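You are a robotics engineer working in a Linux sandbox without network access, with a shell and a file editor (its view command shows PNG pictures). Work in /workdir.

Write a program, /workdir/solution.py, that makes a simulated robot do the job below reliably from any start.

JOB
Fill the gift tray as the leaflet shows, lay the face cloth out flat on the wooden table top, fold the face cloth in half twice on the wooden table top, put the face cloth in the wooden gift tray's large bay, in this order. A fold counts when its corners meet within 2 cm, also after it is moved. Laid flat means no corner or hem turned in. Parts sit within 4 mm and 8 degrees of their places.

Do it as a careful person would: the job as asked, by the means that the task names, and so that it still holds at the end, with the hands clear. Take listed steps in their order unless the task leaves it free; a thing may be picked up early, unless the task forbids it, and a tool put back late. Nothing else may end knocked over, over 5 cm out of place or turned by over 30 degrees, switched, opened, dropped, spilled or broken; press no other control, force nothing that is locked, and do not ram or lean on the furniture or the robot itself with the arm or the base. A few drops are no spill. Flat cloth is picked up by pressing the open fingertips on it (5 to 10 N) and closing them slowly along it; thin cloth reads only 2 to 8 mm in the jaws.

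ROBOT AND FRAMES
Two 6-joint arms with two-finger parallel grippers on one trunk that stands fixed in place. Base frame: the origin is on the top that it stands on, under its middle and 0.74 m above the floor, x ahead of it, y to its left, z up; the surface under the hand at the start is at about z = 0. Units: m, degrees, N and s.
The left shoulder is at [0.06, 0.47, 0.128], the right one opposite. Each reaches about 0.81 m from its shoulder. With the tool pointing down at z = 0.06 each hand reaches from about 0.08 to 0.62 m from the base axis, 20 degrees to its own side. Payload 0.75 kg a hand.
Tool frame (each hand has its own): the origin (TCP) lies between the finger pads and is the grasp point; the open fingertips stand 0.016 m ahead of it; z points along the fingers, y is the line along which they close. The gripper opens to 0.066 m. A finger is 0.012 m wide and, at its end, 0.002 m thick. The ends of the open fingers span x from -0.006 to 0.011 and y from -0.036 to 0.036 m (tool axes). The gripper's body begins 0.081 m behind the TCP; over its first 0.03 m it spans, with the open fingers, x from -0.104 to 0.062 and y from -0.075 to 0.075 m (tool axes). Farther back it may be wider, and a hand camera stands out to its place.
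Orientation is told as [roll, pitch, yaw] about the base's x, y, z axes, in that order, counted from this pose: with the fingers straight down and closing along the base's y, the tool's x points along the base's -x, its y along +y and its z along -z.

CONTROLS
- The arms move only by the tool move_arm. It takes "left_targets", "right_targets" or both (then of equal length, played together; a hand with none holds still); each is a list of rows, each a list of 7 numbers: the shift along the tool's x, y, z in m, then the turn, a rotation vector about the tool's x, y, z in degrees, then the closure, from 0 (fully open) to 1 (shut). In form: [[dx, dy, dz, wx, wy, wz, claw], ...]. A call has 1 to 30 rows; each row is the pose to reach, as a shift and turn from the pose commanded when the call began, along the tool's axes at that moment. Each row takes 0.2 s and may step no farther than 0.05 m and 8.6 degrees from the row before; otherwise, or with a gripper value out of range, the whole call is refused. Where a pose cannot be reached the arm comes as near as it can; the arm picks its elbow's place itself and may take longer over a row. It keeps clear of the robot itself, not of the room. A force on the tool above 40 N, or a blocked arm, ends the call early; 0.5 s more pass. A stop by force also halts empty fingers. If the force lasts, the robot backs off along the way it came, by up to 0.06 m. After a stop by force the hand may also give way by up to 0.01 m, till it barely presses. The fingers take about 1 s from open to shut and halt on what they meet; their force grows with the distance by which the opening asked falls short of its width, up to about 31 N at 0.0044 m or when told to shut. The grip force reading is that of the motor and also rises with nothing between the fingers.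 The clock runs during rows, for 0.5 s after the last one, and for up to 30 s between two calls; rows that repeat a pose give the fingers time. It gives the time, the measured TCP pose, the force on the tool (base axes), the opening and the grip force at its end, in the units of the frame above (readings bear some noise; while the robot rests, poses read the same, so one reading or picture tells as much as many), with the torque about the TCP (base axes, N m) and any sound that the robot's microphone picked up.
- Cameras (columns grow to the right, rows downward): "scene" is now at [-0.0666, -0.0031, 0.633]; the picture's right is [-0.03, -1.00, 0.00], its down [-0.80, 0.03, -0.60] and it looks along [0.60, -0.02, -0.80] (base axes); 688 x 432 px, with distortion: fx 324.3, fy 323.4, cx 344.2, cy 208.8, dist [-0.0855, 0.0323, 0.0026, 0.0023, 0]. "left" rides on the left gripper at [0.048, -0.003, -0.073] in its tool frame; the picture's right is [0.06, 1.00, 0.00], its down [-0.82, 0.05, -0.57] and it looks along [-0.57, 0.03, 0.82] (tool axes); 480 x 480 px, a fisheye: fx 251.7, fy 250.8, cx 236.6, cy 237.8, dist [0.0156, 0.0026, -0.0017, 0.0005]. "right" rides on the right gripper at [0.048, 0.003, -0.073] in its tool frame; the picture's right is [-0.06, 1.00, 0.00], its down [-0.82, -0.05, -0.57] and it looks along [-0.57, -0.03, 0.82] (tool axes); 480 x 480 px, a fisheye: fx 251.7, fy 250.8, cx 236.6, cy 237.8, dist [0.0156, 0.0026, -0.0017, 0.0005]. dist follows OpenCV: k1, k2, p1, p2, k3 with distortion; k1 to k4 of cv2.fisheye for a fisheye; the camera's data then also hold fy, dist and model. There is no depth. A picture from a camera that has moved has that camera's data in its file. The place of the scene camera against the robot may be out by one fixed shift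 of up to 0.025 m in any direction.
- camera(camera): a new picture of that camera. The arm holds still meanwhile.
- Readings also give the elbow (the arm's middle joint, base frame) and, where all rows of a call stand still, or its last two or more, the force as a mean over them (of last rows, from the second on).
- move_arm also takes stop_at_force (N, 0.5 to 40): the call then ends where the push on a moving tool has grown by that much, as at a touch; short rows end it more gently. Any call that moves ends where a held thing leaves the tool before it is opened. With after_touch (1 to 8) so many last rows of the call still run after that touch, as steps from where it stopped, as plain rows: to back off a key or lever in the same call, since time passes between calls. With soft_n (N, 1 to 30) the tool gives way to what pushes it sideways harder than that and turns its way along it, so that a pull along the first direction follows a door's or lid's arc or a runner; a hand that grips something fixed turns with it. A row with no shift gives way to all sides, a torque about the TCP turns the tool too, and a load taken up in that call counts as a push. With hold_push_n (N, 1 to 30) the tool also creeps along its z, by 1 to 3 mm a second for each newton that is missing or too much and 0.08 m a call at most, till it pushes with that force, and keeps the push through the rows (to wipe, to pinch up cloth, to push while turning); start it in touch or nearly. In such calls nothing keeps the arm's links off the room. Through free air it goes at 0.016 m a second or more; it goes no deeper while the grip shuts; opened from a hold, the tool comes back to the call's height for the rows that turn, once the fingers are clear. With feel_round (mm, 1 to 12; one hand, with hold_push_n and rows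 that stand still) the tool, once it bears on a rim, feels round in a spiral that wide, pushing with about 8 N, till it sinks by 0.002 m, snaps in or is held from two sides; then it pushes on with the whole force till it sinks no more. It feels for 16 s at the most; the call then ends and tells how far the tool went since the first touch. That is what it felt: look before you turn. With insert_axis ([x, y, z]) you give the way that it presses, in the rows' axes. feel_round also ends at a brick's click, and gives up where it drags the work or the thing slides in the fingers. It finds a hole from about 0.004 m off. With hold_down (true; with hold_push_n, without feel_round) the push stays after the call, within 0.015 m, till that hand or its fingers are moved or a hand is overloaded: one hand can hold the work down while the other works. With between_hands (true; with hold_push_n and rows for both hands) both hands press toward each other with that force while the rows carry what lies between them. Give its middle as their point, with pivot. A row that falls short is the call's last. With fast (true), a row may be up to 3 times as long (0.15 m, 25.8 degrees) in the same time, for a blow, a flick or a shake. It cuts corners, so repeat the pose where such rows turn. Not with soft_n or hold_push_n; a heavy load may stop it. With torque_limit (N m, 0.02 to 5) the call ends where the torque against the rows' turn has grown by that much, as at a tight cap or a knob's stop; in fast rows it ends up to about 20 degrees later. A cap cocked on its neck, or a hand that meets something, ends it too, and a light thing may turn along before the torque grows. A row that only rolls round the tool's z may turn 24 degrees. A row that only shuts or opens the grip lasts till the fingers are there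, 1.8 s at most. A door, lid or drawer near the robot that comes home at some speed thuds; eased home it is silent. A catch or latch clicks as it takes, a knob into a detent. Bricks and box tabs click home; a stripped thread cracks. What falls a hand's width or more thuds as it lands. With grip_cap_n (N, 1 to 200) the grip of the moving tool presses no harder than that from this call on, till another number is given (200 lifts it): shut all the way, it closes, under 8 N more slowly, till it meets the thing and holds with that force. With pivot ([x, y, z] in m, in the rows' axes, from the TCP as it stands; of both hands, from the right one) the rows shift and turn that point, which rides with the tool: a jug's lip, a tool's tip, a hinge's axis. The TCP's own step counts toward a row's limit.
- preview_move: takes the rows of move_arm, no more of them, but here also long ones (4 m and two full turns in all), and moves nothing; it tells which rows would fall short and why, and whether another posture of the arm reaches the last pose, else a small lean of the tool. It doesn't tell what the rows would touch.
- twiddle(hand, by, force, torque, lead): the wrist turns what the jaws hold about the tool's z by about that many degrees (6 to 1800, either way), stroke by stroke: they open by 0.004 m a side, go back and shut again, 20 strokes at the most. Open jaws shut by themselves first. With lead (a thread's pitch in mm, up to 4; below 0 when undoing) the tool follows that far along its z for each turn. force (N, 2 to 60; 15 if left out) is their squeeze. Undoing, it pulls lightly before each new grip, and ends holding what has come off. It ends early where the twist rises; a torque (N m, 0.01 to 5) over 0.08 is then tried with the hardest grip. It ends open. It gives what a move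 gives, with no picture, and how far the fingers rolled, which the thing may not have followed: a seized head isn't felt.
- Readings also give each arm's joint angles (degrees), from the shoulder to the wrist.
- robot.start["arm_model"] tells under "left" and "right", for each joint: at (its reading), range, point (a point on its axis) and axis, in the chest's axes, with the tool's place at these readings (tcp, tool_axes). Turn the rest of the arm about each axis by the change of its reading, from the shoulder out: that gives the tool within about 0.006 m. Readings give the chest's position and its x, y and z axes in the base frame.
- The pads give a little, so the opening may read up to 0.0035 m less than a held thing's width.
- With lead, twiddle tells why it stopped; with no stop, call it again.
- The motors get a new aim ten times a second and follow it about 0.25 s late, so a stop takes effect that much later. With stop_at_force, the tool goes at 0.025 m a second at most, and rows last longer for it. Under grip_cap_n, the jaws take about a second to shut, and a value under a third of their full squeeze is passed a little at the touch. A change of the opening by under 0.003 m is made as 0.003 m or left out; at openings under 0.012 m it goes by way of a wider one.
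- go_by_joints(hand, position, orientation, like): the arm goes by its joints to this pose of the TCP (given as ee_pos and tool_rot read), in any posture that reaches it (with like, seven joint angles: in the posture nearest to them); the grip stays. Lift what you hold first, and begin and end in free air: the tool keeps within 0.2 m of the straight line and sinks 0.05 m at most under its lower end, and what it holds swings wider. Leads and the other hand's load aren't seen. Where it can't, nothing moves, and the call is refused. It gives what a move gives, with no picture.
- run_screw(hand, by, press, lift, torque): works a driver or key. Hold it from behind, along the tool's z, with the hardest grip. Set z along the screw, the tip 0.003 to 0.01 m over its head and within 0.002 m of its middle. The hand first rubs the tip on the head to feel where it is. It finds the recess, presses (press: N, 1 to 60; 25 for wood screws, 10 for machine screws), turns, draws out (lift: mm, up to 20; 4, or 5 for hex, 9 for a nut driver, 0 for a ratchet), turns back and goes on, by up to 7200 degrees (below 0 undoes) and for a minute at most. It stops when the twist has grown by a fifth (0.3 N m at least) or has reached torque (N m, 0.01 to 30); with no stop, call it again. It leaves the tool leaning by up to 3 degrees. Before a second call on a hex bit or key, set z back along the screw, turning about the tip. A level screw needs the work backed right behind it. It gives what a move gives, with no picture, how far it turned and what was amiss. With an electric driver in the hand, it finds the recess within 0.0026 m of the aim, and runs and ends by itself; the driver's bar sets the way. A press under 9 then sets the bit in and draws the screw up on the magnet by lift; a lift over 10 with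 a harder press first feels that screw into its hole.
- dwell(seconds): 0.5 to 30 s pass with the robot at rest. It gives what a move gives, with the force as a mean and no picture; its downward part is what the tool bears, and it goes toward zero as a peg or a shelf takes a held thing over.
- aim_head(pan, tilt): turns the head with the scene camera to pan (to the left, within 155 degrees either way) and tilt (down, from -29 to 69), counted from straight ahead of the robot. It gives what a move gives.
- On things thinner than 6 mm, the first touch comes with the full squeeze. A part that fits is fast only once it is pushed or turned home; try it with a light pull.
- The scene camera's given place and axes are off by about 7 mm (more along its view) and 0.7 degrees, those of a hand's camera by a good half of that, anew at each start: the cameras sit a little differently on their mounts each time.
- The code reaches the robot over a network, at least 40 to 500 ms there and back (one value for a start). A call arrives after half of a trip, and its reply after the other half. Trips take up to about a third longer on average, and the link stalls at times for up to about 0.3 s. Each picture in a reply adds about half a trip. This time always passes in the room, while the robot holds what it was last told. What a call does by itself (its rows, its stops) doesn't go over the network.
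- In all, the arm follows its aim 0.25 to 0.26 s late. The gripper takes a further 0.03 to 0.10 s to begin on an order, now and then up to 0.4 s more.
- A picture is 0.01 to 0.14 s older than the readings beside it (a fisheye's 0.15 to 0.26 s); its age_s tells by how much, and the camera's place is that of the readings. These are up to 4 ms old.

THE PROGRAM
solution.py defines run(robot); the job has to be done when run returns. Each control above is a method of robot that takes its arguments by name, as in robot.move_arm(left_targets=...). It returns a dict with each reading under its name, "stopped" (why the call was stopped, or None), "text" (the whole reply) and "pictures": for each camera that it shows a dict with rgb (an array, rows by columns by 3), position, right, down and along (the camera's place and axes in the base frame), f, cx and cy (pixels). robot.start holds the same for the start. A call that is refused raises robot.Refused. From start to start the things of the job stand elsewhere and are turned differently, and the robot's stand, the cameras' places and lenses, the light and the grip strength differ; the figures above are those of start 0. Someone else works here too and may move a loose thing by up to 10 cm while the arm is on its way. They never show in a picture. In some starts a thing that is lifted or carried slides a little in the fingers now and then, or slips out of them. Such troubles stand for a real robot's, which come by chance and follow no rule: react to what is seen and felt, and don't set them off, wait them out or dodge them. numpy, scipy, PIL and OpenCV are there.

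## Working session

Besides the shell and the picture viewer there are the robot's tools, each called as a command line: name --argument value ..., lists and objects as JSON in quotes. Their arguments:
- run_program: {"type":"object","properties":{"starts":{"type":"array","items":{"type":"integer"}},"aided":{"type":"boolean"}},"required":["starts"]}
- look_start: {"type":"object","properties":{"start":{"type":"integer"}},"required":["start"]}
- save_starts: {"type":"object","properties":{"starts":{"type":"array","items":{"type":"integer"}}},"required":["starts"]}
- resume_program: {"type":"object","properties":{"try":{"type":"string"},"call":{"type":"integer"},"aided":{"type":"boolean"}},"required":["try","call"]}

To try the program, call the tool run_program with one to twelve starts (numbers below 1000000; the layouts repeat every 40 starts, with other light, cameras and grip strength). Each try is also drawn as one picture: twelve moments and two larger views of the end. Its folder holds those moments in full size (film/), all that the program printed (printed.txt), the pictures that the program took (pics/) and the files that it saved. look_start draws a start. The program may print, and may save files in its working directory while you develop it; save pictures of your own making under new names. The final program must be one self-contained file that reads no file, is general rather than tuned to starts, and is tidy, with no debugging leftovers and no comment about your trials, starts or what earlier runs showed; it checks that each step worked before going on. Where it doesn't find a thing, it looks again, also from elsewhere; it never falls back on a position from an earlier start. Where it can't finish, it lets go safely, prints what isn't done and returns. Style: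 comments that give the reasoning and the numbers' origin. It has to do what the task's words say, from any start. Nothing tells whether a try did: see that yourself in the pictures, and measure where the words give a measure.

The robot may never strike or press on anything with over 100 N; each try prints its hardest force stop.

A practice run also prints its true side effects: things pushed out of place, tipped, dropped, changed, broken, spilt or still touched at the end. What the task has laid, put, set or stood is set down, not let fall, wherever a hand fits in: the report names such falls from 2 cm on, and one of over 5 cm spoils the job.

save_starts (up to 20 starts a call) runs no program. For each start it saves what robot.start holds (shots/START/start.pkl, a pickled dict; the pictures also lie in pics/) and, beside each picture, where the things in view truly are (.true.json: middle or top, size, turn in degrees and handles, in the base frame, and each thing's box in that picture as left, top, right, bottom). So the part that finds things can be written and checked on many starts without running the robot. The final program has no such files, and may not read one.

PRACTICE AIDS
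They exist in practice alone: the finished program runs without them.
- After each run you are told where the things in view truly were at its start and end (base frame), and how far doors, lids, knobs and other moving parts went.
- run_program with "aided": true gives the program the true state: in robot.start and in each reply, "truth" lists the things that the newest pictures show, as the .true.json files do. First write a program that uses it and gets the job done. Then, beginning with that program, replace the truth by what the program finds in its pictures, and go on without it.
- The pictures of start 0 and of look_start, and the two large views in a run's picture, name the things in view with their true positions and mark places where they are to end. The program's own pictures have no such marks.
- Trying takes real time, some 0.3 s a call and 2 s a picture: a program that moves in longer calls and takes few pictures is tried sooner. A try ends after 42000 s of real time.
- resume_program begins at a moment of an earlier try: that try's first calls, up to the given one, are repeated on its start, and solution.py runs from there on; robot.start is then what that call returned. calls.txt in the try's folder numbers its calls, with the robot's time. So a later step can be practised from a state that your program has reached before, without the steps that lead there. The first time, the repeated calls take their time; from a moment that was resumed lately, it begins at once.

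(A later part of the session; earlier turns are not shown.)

```bash
cd /workdir && ls && wc -l src/*.py && cat solution.py && cat tmp/main_parts.py && cat build.py
```

```text
build.py
pics
runs
shots
solution.py
src
start0
tmp
   158 src/a_geom.py
   251 src/b_fit.py
    76 src/c_things.py
   202 src/d_arm.py
    37 src/dbgtools.py
   152 src/dev0.py
   129 src/e_cal.py
   234 src/f_parts.py
  1095 src/prog.py
  2334 total
import sys; sys.path.insert(0,'/workdir/src'); sys.dont_write_bytecode=True
from prog import *
def run(robot):
    body=Body(Spy(robot)); tray=calibrate(body); checkpoint('cal',body,tray)
    t=truth('wooden gift tray'); log('TRUE tray',t['centre'],t['yaw'])
    f=Filler(body,tray); f.fill(); park(body,body.left); checkpoint('filled',body,f); body.look()
def run(robot):
    body=Body(Spy(robot)); tray=calibrate(body); checkpoint('cal',body,tray)
    t=truth('wooden gift tray'); log('TRUE tray',t['centre'],t['yaw'])
    f=Filler(body,tray); f.fill(); park(body,body.left); checkpoint('filled',body,f); body.look()
"""python3 build.py dev [main.py] | final : joins src/[a-z]_*.py into solution.py"""
import sys,glob,re
mode=sys.argv[1]; out=[]
files=sorted(glob.glob('/workdir/src/[a-z]_*.py'))
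for f in files:
    lines=[l for l in open(f).read().split('\n') if not re.match(r'from [a-z]_\w+ import \*',l)]
    if mode=='final': lines=[l for l in lines if not l.rstrip().endswith('#dbg')]
    out.append('\n'.join(lines).strip('\n'))
if mode=='dev':
    out.append(open('/workdir/src/dbgtools.py').read())
    open('/workdir/src/prog.py','w').write('\n\n\n'.join(out)+'\n')
    main=open(sys.argv[2]).read() if len(sys.argv)>2 else 'import prog\ndef run(robot):\n    prog.run(Spy(robot))\n'
    open('/workdir/solution.py','w').write("import sys; sys.path.insert(0,'/workdir/src'); sys.dont_write_bytecode=True\nfrom prog import *\n"+main)
else: open('/workdir/solution.py','w').write('\n\n\n'.join(out)+'\n')
```

```bash
cd /workdir && cat src/a_geom.py src/b_fit.py
```

```text
import cv2
import numpy as np
from scipy.optimize import least_squares
from scipy.spatial.transform import Rotation

# ----------------------------------------------------------------------------
# Geometry.  Poses are 4 x 4 matrices in the base frame; angles are degrees.
# ----------------------------------------------------------------------------
FINGERS_DOWN = np.diag([-1.0, 1.0, -1.0])     # tool axes at roll = pitch = yaw = 0
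UP = np.array([0.0, 0.0, 1.0])


def vec(*values):
    return np.array(values, float)


def unit(v):
    v = np.asarray(v, float)
    return v / np.maximum(np.linalg.norm(v, axis=-1, keepdims=True), 1e-12)


def at(xy, z):
    return vec(xy[0], xy[1], z)


def heading(v):
    return float(np.degrees(np.arctan2(v[1], v[0])))


def toward(angle):
    return vec(np.cos(np.radians(angle)), np.sin(np.radians(angle)))


def wrap(angle, period=360.0):
    return (angle + period / 2) % period - period / 2


def turn(rotvec):
    return Rotation.from_rotvec(rotvec, degrees=True).as_matrix()


def rotvec_of(R):
    return Rotation.from_matrix(R).as_rotvec(degrees=True)


def pose(p, R=None):
    T = np.eye(4)
    T[:3, 3] = p
    if R is not None:
        T[:3, :3] = R
    return T


def flat_pose(xy, z, yaw):
    return pose(at(xy, z), turn(UP * yaw))


def yaw_of(T):
    return heading(T[:2, 0])


def tilt_of(T):
    return float(np.degrees(np.arccos(np.clip(T[2, 2], -1, 1))))


def apply(T, points):
    return points @ T[:3, :3].T + T[:3, 3]


def nudged(T, d):
    """T shifted by d[:3] and turned about its own origin by d[3:], both in base axes."""
    return pose(T[:3, 3] + d[:3], turn(d[3:6]) @ T[:3, :3])


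def offset(T, T0):
    """The d for which nudged(T0, d) is T."""
    return np.r_[T[:3, 3] - T0[:3, 3], rotvec_of(T[:3, :3] @ T0[:3, :3].T)]


def tool_axes(rpy):
    return Rotation.from_euler('xyz', rpy, degrees=True).as_matrix() @ FINGERS_DOWN


def down(yaw, lean=0.0, lean_heading=0.0):
    """Tool axes with the fingers down, their tips swung by `lean` toward a heading."""
    return turn(lean * at(toward(lean_heading - 90), 0)) @ tool_axes([0, 0, yaw])


# ----------------------------------------------------------------------------
# Pictures
# ----------------------------------------------------------------------------
def tints(rgb):
    """Redness and blueness (logs of the ratios to green, blind to shade) and the light."""
    rgb = rgb + 4
    return np.log(rgb[..., 0] / rgb[..., 1]), np.log(rgb[..., 2] / rgb[..., 1]), rgb.max(-1)


class View:
    """One picture with its lens and the pose of its camera."""

    def __init__(self, picture):
        self.rgb = np.asarray(picture['rgb'], np.float32)
        axes = np.column_stack([picture['right'], picture['down'], picture['along']])
        self.told = pose(picture['position'], Rotation.from_matrix(axes).as_matrix())
        self.T = self.told.copy()
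        self.focal = vec(picture['f'], picture.get('fy', picture['f']))
        self.centre = vec(picture['cx'], picture['cy'])
        self.K = np.array([[self.focal[0], 0, self.centre[0]],
                           [0, self.focal[1], self.centre[1]], [0, 0, 1]])
        self.fisheye = 'fish' in str(picture.get('model'))
        self.dist = vec(*picture.get('dist', [0] * 5))

    def project(self, points, T=None):
        """Pixels of base-frame points (far outside the picture if behind the lens)."""
        T = self.T if T is None else T
        c = (points - T[:3, 3]) @ T[:3, :3]
        xy, z = c[..., :2], c[..., 2:]
        if self.fisheye:
            r = np.maximum(np.linalg.norm(xy, axis=-1, keepdims=True), 1e-9)
            a = np.minimum(np.arctan2(r, z), 1.5)
            m = xy / r * a * np.polyval([*self.dist[3::-1], 1], a * a)
        else:
            k1, k2, p1, p2, k3 = self.dist
            xy = np.clip(xy / np.maximum(z, 1e-6), -1.6, 1.6)
            x, y = xy[..., :1], xy[..., 1:]
            r2 = x * x + y * y
            m = xy * np.polyval([k3, k2, k1, 1], r2) + np.concatenate(
                [2 * p1 * x * y + p2 * (r2 + 2 * x * x), p1 * (r2 + 2 * y * y) + 2 * p2 * x * y], -1)
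        return m * self.focal + self.centre

    def rays(self, pixels):
        """Unit directions of pixels in the base frame."""
        pixels = np.asarray(pixels, float).reshape(-1, 1, 2)
        undistort = cv2.fisheye.undistortPoints if self.fisheye else cv2.undistortPoints
        m = undistort(pixels, self.K, self.dist)[:, 0] if len(pixels) else pixels[:, 0]
        return unit(np.column_stack([m, np.ones(len(m))])) @ self.T[:3, :3].T

    def on_level(self, pixels, z):
        """Where the pixels' rays meet the level plane at height z."""
        d, c = self.rays(pixels), self.T[:3, 3]
        return c + d * ((z - c[2]) / np.minimum(d[:, 2:], -1e-3))

    def shows(self, pixels, margin=4):
        h, w = self.rgb.shape[:2]
        u, v = pixels[..., 0], pixels[..., 1]
        inside = (u > margin) & (v > margin) & (u < w - 1 - margin) & (v < h - 1 - margin)
        if self.fisheye:        # the lens's image circle ends 1.07 rad off its axis
            inside &= np.linalg.norm((pixels - self.centre) / self.focal, axis=-1) < 1.05
        return inside

    def sample(self, pixels, image=None):
        image = self.rgb if image is None else image
        pixels = pixels.astype(np.float32)
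        return cv2.remap(image, pixels[..., 0], pixels[..., 1], cv2.INTER_LINEAR,
                         borderMode=cv2.BORDER_REPLICATE)

    def mask(self, test):
        return test(*tints(cv2.GaussianBlur(self.rgb, (0, 0), 0.8))).astype(np.uint8)
from a_geom import *
# ----------------------------------------------------------------------------
# Fitting solid models to a picture.  A model's edges are projected, the colour
# step that each should show is predicted by casting a ray on either side of
# it, and the pose is moved till the predicted steps lie on the seen ones.
# ----------------------------------------------------------------------------
WOOD = vec(185, 146, 100)       # the table top; every picture is balanced to this colour
HAZE = 10                       # added before taking a hue, so that the noise of near-black has none
SIDE_SHADE = 0.62               # upright faces get about this share of the light on level ones


class Solid:
    """A convex block between two level outlines (counter-clockwise), maybe with holes."""

    def __init__(self, foot, z0, z1, colour, top=None, holes=()):
        top = foot if top is None else top
        self.low = np.column_stack([foot, np.full(len(foot), z0)])
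        self.high = np.column_stack([top, np.full(len(top), z1)])
        sides = unit(np.cross(np.roll(self.low, -1, 0) - self.low, self.high - self.low))
        self.normals = np.vstack([sides, UP, -UP])
        self.levels = np.r_[np.sum(sides * self.low, 1), z1, -z0]
        self.colour, self.holes = vec(*colour), holes

    def span(self, origin, dirs):
        """Where rays enter and leave the block, and the faces there."""
        slope = dirs @ self.normals.T
        t = (self.levels - self.normals @ origin) / np.where(np.abs(slope) < 1e-9, 1e-9, slope)
        t_in, t_out = np.where(slope < 0, t, -9), np.where(slope >= 0, t, 9)
        return t_in.max(1), t_out.min(1), t_in.argmax(1), t_out.argmin(1)

    def hit(self, origin, dirs):
        """Range to the block along each ray (inf for a miss) and the upward part of the face hit."""
        t_in, t_out, face, _ = self.span(origin, dirs)
        up = self.normals[face, 2]
        for hole in self.holes:
            h_in, h_out, _, h_face = hole.span(origin, dirs)
            through = (h_in < t_in + 1e-6) & (h_out > t_in)
            t_in, up = np.where(through, h_out, t_in), np.where(through, -hole.normals[h_face, 2], up)
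        return np.where((t_in < t_out - 1e-6) & (t_in > 0), t_in, np.inf), up

    def edges(self):
        pairs = [(ring, np.roll(ring, -1, 0)) for ring in (self.low, self.high)] + [(self.low, self.high)]
        own = np.concatenate([np.stack(pair, 1) for pair in pairs])
        return np.concatenate([own] + [hole.edges() for hole in self.holes])


def rectangle(x0, x1, y0, y1):
    return vec([x0, y0], [x1, y0], [x1, y1], [x0, y1])


def centred(size_x, size_y, x=0.0, y=0.0):
    return rectangle(x - size_x / 2, x + size_x / 2, y - size_y / 2, y + size_y / 2)


def circle(radius, x=0.0, y=0.0):
    return np.array([radius * toward(a) + (x, y) for a in range(0, 360, 10)])


class Model:
    """Solids in one frame, with points spread along their edges.

    It is recognised by the patch of colour that passes the test `own`; that patch lies
    within `radius` of the point `pivot`.
    """

    def __init__(self, solids, spacing=0.003, own=None, pivot=(0, 0, 0), radius=0.1):
        self.solids, self.own, self.pivot, self.radius = solids, own, vec(*pivot), radius
        points, tangents = [], []
        for a, b in np.concatenate([s.edges() for s in solids]):
            n = max(1, round(np.linalg.norm(b - a) / spacing))
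            points.append(a + (np.arange(n)[:, None] + 0.5) / n * (b - a))
            tangents.append(np.tile(unit(b - a), (n, 1)))
        self.points, self.tangents = np.concatenate(points), np.concatenate(tangents)


def balance(view):
    """Scales the picture's channels so that the table has its standard colour."""
    h, w = view.rgb.shape[:2]
    pixels = np.mgrid[8:w:8, 8:h:8].reshape(2, -1).T
    pixels = pixels[view.shows(pixels)]
    spots = view.on_level(pixels, 0.0)
    colours = view.rgb[pixels[:, 1], pixels[:, 0]] + 1
    red, blue = np.log(colours[:, 0] / colours[:, 1]), np.log(colours[:, 2] / colours[:, 1])
    wood = (spots[:, 0] < 0.8) & (red > 0.1) & (red < 0.4) & (blue < -0.22) & (colours[:, 1] > 60)
    if wood.sum() > 40:
        view.rgb = view.rgb * (WOOD / np.median(colours[wood], 0)).astype(np.float32)
    return view


def render(view, scene, pixels):
    """Expected colour (zero where unknown) and range at the pixels for a scene of (model, pose) pairs."""
    dirs = view.rays(pixels)
    ranges, colours = np.full(len(dirs), np.inf), np.zeros((len(dirs), 3))
    for model, T in scene:
        origin, local = (view.T[:3, 3] - T[:3, 3]) @ T[:3, :3], dirs @ T[:3, :3]
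        for solid in model.solids:
            t, up = solid.hit(origin, local)
            nearer = t < ranges - 1e-5
            ranges[nearer] = t[nearer]
            colours[nearer] = solid.colour * np.where(up[nearer, None] > 0.9, 1.0, SIDE_SHADE)
    return colours, ranges


def looks(rgb):
    """Hue and a little of the brightness: shadows change the latter, so it counts less."""
    return np.concatenate([unit(rgb + HAZE), 0.12 * np.log(rgb.sum(-1, keepdims=True) + 3 * HAZE)], -1)


def visible_edges(view, scene):
    """The edge points of the scene's first model that should show as a clean step.

    Gives them with their pixels, normals in the picture, and the looks of both sides;
    the first side is always a known surface, the second is nan if it is not.
    """
    model, T = scene[0]
    points = apply(T, model.points)
    pixels = view.project(points)
    along = view.project(points + 0.001 * model.tangents @ T[:3, :3].T) - pixels
    distance = np.linalg.norm(points - view.T[:3, 3], axis=1)
    # Edges that point nearly at the camera have no clear direction in the picture.
    keep = view.shows(pixels, 6) & (np.linalg.norm(along, axis=1) * distance > 0.0003 * view.focal[0])
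    points, pixels, distance = model.points[keep], pixels[keep], distance[keep]
    normal = unit(along[keep])[:, ::-1] * (1, -1)
    colours, ranges = render(view, scene, np.concatenate([pixels + k * normal for k in (-0.1, 0.1, -1.5, 1.5)]))
    sides, ranges = looks(colours).reshape(4, -1, 4), ranges.reshape(4, -1)
    step, beyond = sides[1] - sides[0], np.abs(sides[:2] - sides[2:]).max(0)
    # No second step may lie within the blur's width; beside a step in hue, one in shade does no harm.
    in_hue = np.linalg.norm(step[:, :3], axis=1) > 0.05
    alone = (beyond[:, :3].max(1) < 0.025) & (in_hue | (beyond[:, 3] < 0.01))
    keep = (np.abs(ranges[:2].min(0) - distance) < 0.0015) & (np.linalg.norm(step, axis=1) > 0.03) & alone
    sides = np.where(colours.reshape(4, -1, 3)[:2].any(-1, keepdims=True), sides[:2], np.nan)
    flip = np.isnan(sides[0, :, :1])
    normal, sides = np.where(flip, -normal, normal), np.where(flip, sides[::-1], sides)
    return points[keep], pixels[keep], normal[keep], sides[0, keep], sides[1, keep]


def find_edges(view, scene, reach):
    """Looks up to `reach` pixels across each visible edge point for the step that it should make.

    Gives the model's points, their normals, the pixels found (nan for none) and weights.
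    """
    points, pixels, normal, first, second = visible_edges(view, scene)
    if not len(points):
        return points, normal, pixels, np.zeros(0)
    ks = np.arange(-reach - 2.5, reach + 2.6, 0.5)
    line = pixels[:, None] + ks[:, None] * normal[:, None]
    along = normal[:, None, ::-1] * (1, -1)
    profile = np.mean([view.sample(line + k * along) for k in (-1.5, 0, 1.5)], 0)
    # Steps are peaks of the colour's change, its grey part turned down.
    change = profile[:, 6:-2] - profile[:, 2:-6]
    change = np.linalg.norm(change - 0.6 * change.mean(-1, keepdims=True), axis=-1)
    peak = (change[:, 1:-1] >= change[:, :-2]) & (change[:, 1:-1] > change[:, 2:])
    ks, seen = ks[5:-5], looks(profile)
    before, after, first, second = seen[:, 1:-9], seen[:, 9:-1], first[:, None], second[:, None]
    # Of several steps the best is the one that goes the expected way between the expected colours.
    # Against an unknown background any step away from the thing's own colour will do.
    off_before = np.linalg.norm(before - first, axis=-1)
    known = np.sum((after - before) * (second - first), -1) / np.sum((second - first) ** 2, -1)
    unknown = (np.linalg.norm(after - first, axis=-1) - off_before) / 0.1
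    off_after = np.linalg.norm(after - second, axis=-1)
    score = np.clip(np.where(np.isnan(known), unknown, known), 0, 1) * peak * np.exp(
        -((off_before + np.where(np.isnan(known), off_before, off_after)) / 0.3) ** 2 - 0.5 * (ks / (reach + 1)) ** 2)
    best, rows = score.argmax(1), np.arange(len(score))
    a, b, c = (change[rows, best + k] for k in range(3))
    found = pixels + (ks[best] + 0.25 * (a - c) / np.minimum(a - 2 * b + c, -1e-6))[:, None] * normal
    found[score[rows, best] < 0.15] = np.nan
    return points, normal, found, np.minimum(b / 25, 1) * np.sqrt(score[rows, best])


def fit(view, arrange, spread, reaches):
    """Finds the parameters x for which arrange(x) = (camera pose, scene) matches the picture.

    The edges of the scene's first entry are used, sought within each of `reaches` in turn.
    x starts at zero and is drawn toward it with the standard deviations `spread`.
    Gives x, and the share and number of the visible edge points that are met within a pixel.
    """
    spread = np.asarray(spread, float)
    z = np.zeros(len(spread))
    for reach in reaches:
        view.T, scene = arrange(z * spread)
        points, normal, found, weight = find_edges(view, scene, reach)

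        def gaps(z):
            camera, scene = arrange(z * spread)
            return np.sum((view.project(apply(scene[0][1], points), camera) - found) * normal, 1)

        def residuals(z):       # Cauchy's loss: a wrong edge far off pulls little
            g, scale = np.nan_to_num(gaps(z)), reach / 4
            return np.r_[weight * np.sign(g) * scale * np.sqrt(np.log1p((g / scale) ** 2)), 0.5 * z]

        z = least_squares(residuals, z, method='lm', max_nfev=10 * (len(z) + 1)).x
    view.T = arrange(z * spread)[0]
    met = np.abs(np.nan_to_num(gaps(z), nan=9)) < 1
    return z * spread, met.sum() / max(len(met), 1), int(met.sum())


def fit_pose(view, model, T, rest, shift, tilt, spin, reaches=(8, 5, 3, 2)):
    """The model's pose near T, with the share and number of its edge points that are met.

    shift (m), tilt and spin (degrees) say how far off T may be; `rest` is the rest of the scene.
    """
    camera, pivot = view.T, pose(model.pivot)
    inverse = np.linalg.inv(pivot)

    def placed(x):
        return nudged(T @ pivot, x) @ inverse

    x, share, count = fit(view, lambda x: (camera, [(model, placed(x))] + rest),
                          [*np.broadcast_to(shift, 3), tilt, tilt, spin], reaches)
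    return placed(x), share, count


def match(view, model, poses, rest, reach):
    """Coarse search: draws the model in each pose and slides the patch of its own colour
    `reach` pixels around.  The poses share one pivot.  Gives them slid home, the best first."""
    pivot = apply(poses[0], model.pivot)
    middle = view.project(pivot)
    half = model.radius * view.focal[0] / np.linalg.norm(pivot - view.T[:3, 3])
    cell = max(1.0, half / 24)

    def grid(cells):
        return middle + cell * np.stack(np.meshgrid(*[np.arange(-cells, cells + 1)] * 2), -1)

    n, m = int(half / cell), int(reach / cell) + 1

    def drawn(scene, cells):
        colours, _ = render(view, scene, grid(cells).reshape(-1, 2))
        return model.own(*tints(colours)).reshape(2 * cells + 1, -1).astype(np.float32)

    seen = view.sample(grid(n + m), cv2.GaussianBlur(view.mask(model.own).astype(np.float32), (0, 0), 0.4 * cell))
    seen *= 1 - cv2.dilate(drawn(rest, n + m), np.ones((3, 3)))     # known things of a like colour
    results = []
    for T in poses:
        patch = cv2.GaussianBlur(drawn([(model, T)], n), (0, 0), 0.6)
        _, score, _, place = cv2.minMaxLoc(cv2.matchTemplate(seen, patch - 0.3 * cv2.dilate(
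            patch, np.ones((7, 7))), cv2.TM_CCORR))
        moved = view.on_level(middle + cell * (vec(*place) - m), pivot[2])[0]
        results.append((-score / np.sqrt(patch.sum() + 1), pose(moved - pivot) @ T))
    return [T for _, T in sorted(results, key=lambda r: r[0])]


def blobs(view, mask, z, smallest, largest):
    """The outlines (n x 2, on the level z) of the mask's patches within an area range, largest first."""
    mask = cv2.morphologyEx(cv2.morphologyEx(mask, cv2.MORPH_CLOSE, np.ones((3, 3))), cv2.MORPH_OPEN, np.ones((3, 3)))
    found = []
    for contour in cv2.findContours(mask, cv2.RETR_EXTERNAL, cv2.CHAIN_APPROX_NONE)[0]:
        if len(contour) > 12:
            outline = view.on_level(contour[:, 0], z)[:, :2].astype(np.float32)
            if smallest < cv2.contourArea(outline) < largest:
                found.append(outline)
    return sorted(found, key=cv2.contourArea, reverse=True)
```

```bash
cd /workdir && cat src/c_things.py src/d_arm.py
```

```text
from b_fit import *
# ----------------------------------------------------------------------------
# The things of the job.  Sizes and colours (under balanced light) are those of
# the articles themselves, measured in close pictures.
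# ----------------------------------------------------------------------------
PALE_WOOD, FELT_PINK = (205, 168, 112), (160, 88, 104)
BROWN, SOAP_PINK, PAPER = (128, 80, 50), (215, 135, 158), (210, 202, 195)
GREEN, SILVER, BLACK = (82, 122, 66), (175, 170, 165), (36, 33, 30)
MIRROR = (0, 0, 0)              # the tin's side shows its surroundings: no colour can be expected


def is_pink(red, blue, light):
    return (red > 0.33) & (blue > -0.08) & (blue < red - 0.1) & (light > 60)


def is_brown(red, blue, light):
    return (red > 0.37) & (blue < -0.25) & (light > 40) & (light < 175)


def is_green(red, blue, light):
    return (red < -0.1) & (blue < -0.12) & (light > 50)


def is_purple(red, blue, light):
    return (blue > 0.18) & (red > 0.03) & (blue > red + 0.04) & (light > 35)


# Tray frame: origin on the table under its middle, x along it toward the insert,
# y from the round pocket toward the oblong one.
FLOOR, INSERT_TOP, WALL_TOP = 0.006, 0.016, 0.036
OBLONG_POCKET, ROUND_POCKET, LARGE_BAY = (0.100, 0.0363), (0.100, -0.056), (-0.047, 0.0)
TRAY = Model([
    Solid(centred(0.300, 0.210), 0, WALL_TOP, PALE_WOOD,
          holes=[Solid(centred(0.288, 0.198), FLOOR, WALL_TOP, PALE_WOOD)]),
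    Solid(rectangle(0.050, 0.056, -0.099, 0.099), FLOOR, 0.020, PALE_WOOD),
    Solid(rectangle(0.056, 0.144, -0.099, 0.099), FLOOR, INSERT_TOP, FELT_PINK,
          holes=[Solid(centred(0.058, 0.088, *OBLONG_POCKET), FLOOR, INSERT_TOP, FELT_PINK),
                 Solid(circle(0.024, *ROUND_POCKET), FLOOR, INSERT_TOP, FELT_PINK)]),
], spacing=0.004, own=is_pink, pivot=(0.100, 0, INSERT_TOP), radius=0.125)

# Part frames: origin under the middle, z out of the printed (or open) top, x across the width.
SLATS = 0.025                   # height of the dish's slats, on which the soap lies
DISH = Model([Solid(centred(0.0555, 0.085), 0.0047, 0.032, BROWN,
                    holes=[Solid(centred(0.046, 0.074), SLATS, 0.032, BROWN)])],
             own=is_brown, pivot=(0, 0, 0.028), radius=0.062)
SOAP = Model([Solid(centred(0.0426, 0.0705), 0, 0.0256, SOAP_PINK),
              Solid(centred(0.043, 0.0287), 0, 0.0258, PAPER)], own=is_pink, pivot=(0, 0, 0.022), radius=0.054)
TIN = Model([Solid(circle(0.0225), 0, 0.0336, MIRROR), Solid(circle(0.0235), 0.0336, 0.0338, SILVER),
             Solid(circle(0.0201), 0.0338, 0.034, GREEN)], own=is_green, pivot=(0, 0, 0.034), radius=0.036)


def finger_model(width, z0, z1):
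    """Both fingers between two depths in the tool frame.  They are wedges that meet at the tips."""
    def section(z, side):
        back = (0.016 - z) / 0.041
        ys = side * (width / 2 + vec(0.004 * back, 0.0017 + 0.0173 * back))
        return rectangle(-0.0019 - 0.0146 * back, 0.008 + 0.0083 * back, ys.min(), ys.max())

    return Model([Solid(section(z0, side), z0, z1, BLACK, top=section(z1, side)) for side in (1, -1)], 0.002)


def search(view, model, areas, yaws, rest, z=0.0, tilt=0.3, rise=0.001, skip=lambda xy: False):
    """Tries the model on each patch of its colour.  Gives the best pose and its share of edges met."""
    best = (None, 0.0, 0)
    for outline in blobs(view, view.mask(model.own), z + model.pivot[2], *areas)[:6]:
        middle = vec(*cv2.minAreaRect(outline)[0])
        if skip(middle):
            continue
        poses = [flat_pose(middle, z + model.pivot[2], yaw) @ pose(-model.pivot) for yaw in yaws]
        size = model.radius * view.focal[0] / np.linalg.norm(at(middle, z) - view.T[:3, 3])
        for T in match(view, model, poses, rest, 0.6 * size)[:2]:
            result = fit_pose(view, model, T, rest, (0.01, 0.01, rise), tilt, 8,
                              [r for r in (16, 10, 6) if r < size / 4] + [4, 3, 2])
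            if result[1] * min(result[2], 40) > best[1] * min(best[2], 40):
                best = result
    return best[:2]
from c_things import *
# ----------------------------------------------------------------------------
# The arms.  All planning is done in true poses; an Arm turns them into commands,
# allowing for its joints' zero errors, their sag and their friction.
# ----------------------------------------------------------------------------
UPPER_ARM, FOREARM, HAND = vec(0.06, 0, 0.30), 0.30, 0.20       # links, from robot.start["arm_model"]
JOINT_LOW, JOINT_HIGH = vec(-170, -100, 12, -170, -100, -170), vec(170, 68, 172, 170, 122, 170)
WRIST_TO_TOOL = vec([0, 0, 1], [0, 1, 0], [-1, 0, 0])
FRICTION = vec(0.15, 0.5, 0.35, 0.25, 0.25, 0.2)    # degrees that each joint trails its aim, rather less than more
FULL_OPENING = 0.066
FINGERTIP = vec(0.003, 0, 0.016)                    # middle of the fingers' ends, tool frame


class Trouble(Exception):
    """A step can't go on as planned."""


def claw_for(opening):
    return float(np.clip(1 - opening / FULL_OPENING, 0, 1))


def forward(shoulder, q):
    R = turn([0, 0, q[0]]) @ turn([0, q[1], 0])
    p = shoulder + R @ UPPER_ARM
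    R = R @ turn([0, q[2] - 90, 0])
    p = p + FOREARM * R[:, 0]
    R = R @ Rotation.from_euler('XYX', q[3:], degrees=True).as_matrix()
    return pose(p + HAND * R[:, 0], R @ WRIST_TO_TOOL)


def inverse(shoulder, T):
    """Joint angles (elbow up) for a tool pose; beyond reach the arm comes out stretched."""
    w = T[:3, 3] - HAND * T[:3, 2] - shoulder
    upper, d = np.linalg.norm(UPPER_ARM), np.linalg.norm(w)
    rise = np.degrees(np.arcsin(w[2] / d))
    a, b = (np.degrees(np.arccos(np.clip((u * u + d * d - v * v) / (2 * u * d), -1, 1)))
            for u, v in ((upper, FOREARM), (FOREARM, upper)))
    q0, q1 = heading(w), heading(UPPER_ARM[::2]) - rise - a
    q2 = 90 - q1 + b - rise
    M = (turn([0, 0, q0]) @ turn([0, q1 + q2 - 90, 0])).T @ T[:3, :3] @ WRIST_TO_TOOL.T
    wrist = np.arctan2(M[1, 0], -M[2, 0]), np.arccos(np.clip(M[0, 0], -1, 1)), np.arctan2(M[0, 1], M[0, 2])
    return np.r_[q0, q1, q2, np.degrees(wrist)]


class Arm:
    def __init__(self, side, start):
        self.side = side
        self.shoulder = vec(0.06, 0.47 if side == 'left' else -0.47, 0.128)
        self.zero_errors, self.shift = np.zeros(6), np.zeros(3)     # found by calibrate()
        self.sag = np.zeros(6)                                      # learnt from every free move
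        self.update(start)
        self.command, self.claw = self.read, claw_for(self.width)
        self.aim = self.pose
        self.told_mount = np.linalg.inv(self.read) @ View(start['pictures'][side]).told
        self.mount = self.told_mount

    def update(self, reply):
        self.read = pose(reply[self.side + '_ee_pos'], tool_axes(reply[self.side + '_tool_rot']))
        self.width = reply[self.side + '_grip_width']

    def true(self, read):
        return pose(self.shift) @ forward(self.shoulder, inverse(self.shoulder, read) + self.zero_errors)

    @property
    def pose(self):
        return self.true(self.read)

    def joints(self, T):
        """What the joints read when the tool is truly at T."""
        return inverse(self.shoulder, pose(-self.shift) @ T) - self.zero_errors

    def reaches(self, T):
        """An elbow opened to the limit above leaves room for sag; the stretched arm reads 11.3."""
        q = self.joints(T)
        return bool(np.all((q > JOINT_LOW) & (q < JOINT_HIGH)) and q[2] > 24)

    def commands(self, poses):
        """Commands that lead each joint by its friction, in the direction that it has to go."""
        q = inverse(self.shoulder, self.read)
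        lead = np.clip(inverse(self.shoulder, self.command) - q - self.sag, -FRICTION, FRICTION)
        out = []
        for T in poses:
            if not self.reaches(T):
                raise Trouble('the %s hand cannot reach %s' % (self.side, T[:3, 3].round(2)))
            q, before = self.joints(T), q
            lead = np.clip(lead + 4 * (q - before), -FRICTION, FRICTION)
            out.append(forward(self.shoulder, q + self.sag + lead))
        return out

    def learn_sag(self):
        """What a joint at rest in free air trails by beyond its friction is sag."""
        trail = inverse(self.shoulder, self.command) - inverse(self.shoulder, self.read)
        self.sag = np.clip(np.clip(self.sag, trail - FRICTION, trail + FRICTION), -3, 3)

    def fingers(self, tool=None):
        """The fingers as part of a scene: first their tips, then the rest."""
        tool = self.pose if tool is None else tool
        return [(finger_model(self.width, *span), tool) for span in ((-0.025, 0.016), (-0.06, -0.025))]


class Body:
    """The robot: both arms, their moves and the cameras."""

    def __init__(self, robot):
        self.robot = robot
        self.left, self.right = self.arms = Arm('left', robot.start), Arm('right', robot.start)
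        self.scene_pose = None
        self.at_rest = True

    def hear(self, reply):
        for arm in self.arms:
            arm.update(reply)
        return reply

    def move(self, goals, step=0.04, rows=1, touching=False, **options):
        """Runs the arms through their waypoints together.  Gives why the move was stopped, or None.

        goals: {arm: [(pose or None, opening or None), ...]}, None keeping what is.
        """
        paths = {arm: [(arm.aim, arm.claw)] for arm in goals}
        for waypoints in zip(*goals.values()):
            legs = []
            for path, (T, opening) in zip(paths.values(), waypoints):
                T0, claw0 = path[-1]
                legs.append((path, T0, claw0, np.zeros(6) if T is None else offset(T, T0),
                             0 if opening is None else claw_for(opening) - claw0))
            # Rows may be 0.05 m and 8.6 degrees; the margin is for the friction lead.
            n = int(np.ceil(max([rows] + [max(np.linalg.norm(d[:3]) / step, np.linalg.norm(d[3:]) / 6.5) - 1e-6
                                          for _, _, _, d, _ in legs])))
            for path, T0, claw0, d, closing in legs:
                path += [(nudged(T0, d * k / n), claw0 + closing * k / n) for k in range(1, n + 1)]
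        plans = {arm: list(zip(arm.commands([T for T, _ in path[1:]]), path[1:])) for arm, path in paths.items()}
        for first in range(0, len(next(iter(plans.values()))), 30):
            stopped = self.play({arm: plan[first:first + 30] for arm, plan in plans.items()}, options)
            if stopped:
                return stopped
        if not touching and 'hold_push_n' not in options:
            for arm in goals:
                arm.learn_sag()
        return None

    def play(self, plans, options):
        """One call of move_arm.  Rows count from the commanded pose, so that is kept track of."""
        targets = {}
        for arm, plan in plans.items():
            steps = [(np.linalg.inv(arm.command) @ command, claw) for command, (_, claw) in plan]
            targets[arm.side + '_targets'] = [
                np.r_[D[:3, 3], rotvec_of(D[:3, :3]), np.clip(claw, 0, 1)].tolist() for D, claw in steps]
        stopped = self.hear(self.robot.move_arm(**targets, **options))['stopped']
        self.at_rest = False
        for arm, plan in plans.items():
            before = arm.command
            arm.command, (arm.aim, arm.claw) = plan[-1]
            if stopped:
                # A stop leaves the command on its way, level with where the tool has got to.
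                way = [before] + [command for command, _ in plan]
                way = [nudged(a, offset(b, a) * u) for a, b in zip(way, way[1:]) for u in np.linspace(0, 1, 5)]
                arm.command = min(way, key=lambda T: np.linalg.norm(T[:3, 3] - arm.read[:3, 3]))
                if 'left the' in stopped:
                    arm.command = arm.read
                arm.aim = arm.pose
            elif 'hold_push_n' in options:
                # Pressing leaves it about 1 mm a newton beyond the tool.
                z = arm.command[:3, 2]
                depth = z @ (arm.read[:3, 3] - arm.command[:3, 3]) + 0.0011 * options['hold_push_n']
                arm.command, arm.aim = pose(depth * z) @ arm.command, arm.pose
            log('   %s %s aim %s err %s w %.4f %s' % (arm.side[0], len(plan), mm(arm.aim[:3, 3]), mmdeg(offset(arm.pose, plan[-1][1][0])), arm.width, (stopped or '')[:150]))  #dbg
        return stopped

    def go(self, arm, *poses, opening=None, **options):
        return self.move({arm: [(T, opening) for T in poses]}, **options)

    def settle(self, arms, within=0.001, tries=8):
        """Repeats the aims till friction has let the tools get there."""
        for _ in range(tries):
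            gaps = {arm: offset(arm.pose, arm.aim) for arm in arms}
            off = [arm for arm, d in gaps.items() if np.linalg.norm(d[:3]) > within or np.linalg.norm(d[3:]) > 0.8]
            if any(np.linalg.norm(gaps[arm][:3]) > 0.02 for arm in off):
                raise Trouble('an arm is held up')      # pushing on would only press harder
            if not off or self.move({arm: [(None, None)] for arm in off}):
                return

    def grip(self, arm, opening, **options):
        """Moves the fingers alone, so that a tool in touch keeps its push."""
        arm.claw = claw_for(opening)
        self.at_rest = False
        return self.hear(self.robot.move_arm(**{arm.side + '_targets': [[0] * 6 + [arm.claw]]}, **options))['stopped']

    def look(self, arm=None):
        """A balanced picture, from a hand or else the head, with its camera's true pose."""
        if not self.at_rest and arm:        # a hand's picture is up to 0.26 s old
            self.hear(self.robot.dwell(seconds=0.5))
            self.at_rest = True
        name = arm.side if arm else 'scene'
        view = View(self.robot.camera(camera=name)['pictures'][name])
        if arm:
            view.read = view.told @ np.linalg.inv(arm.told_mount)
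            view.tool = arm.true(view.read)
            view.T = view.tool @ arm.mount
        elif self.scene_pose is not None:
            view.T = self.scene_pose
        return balance(view)
```

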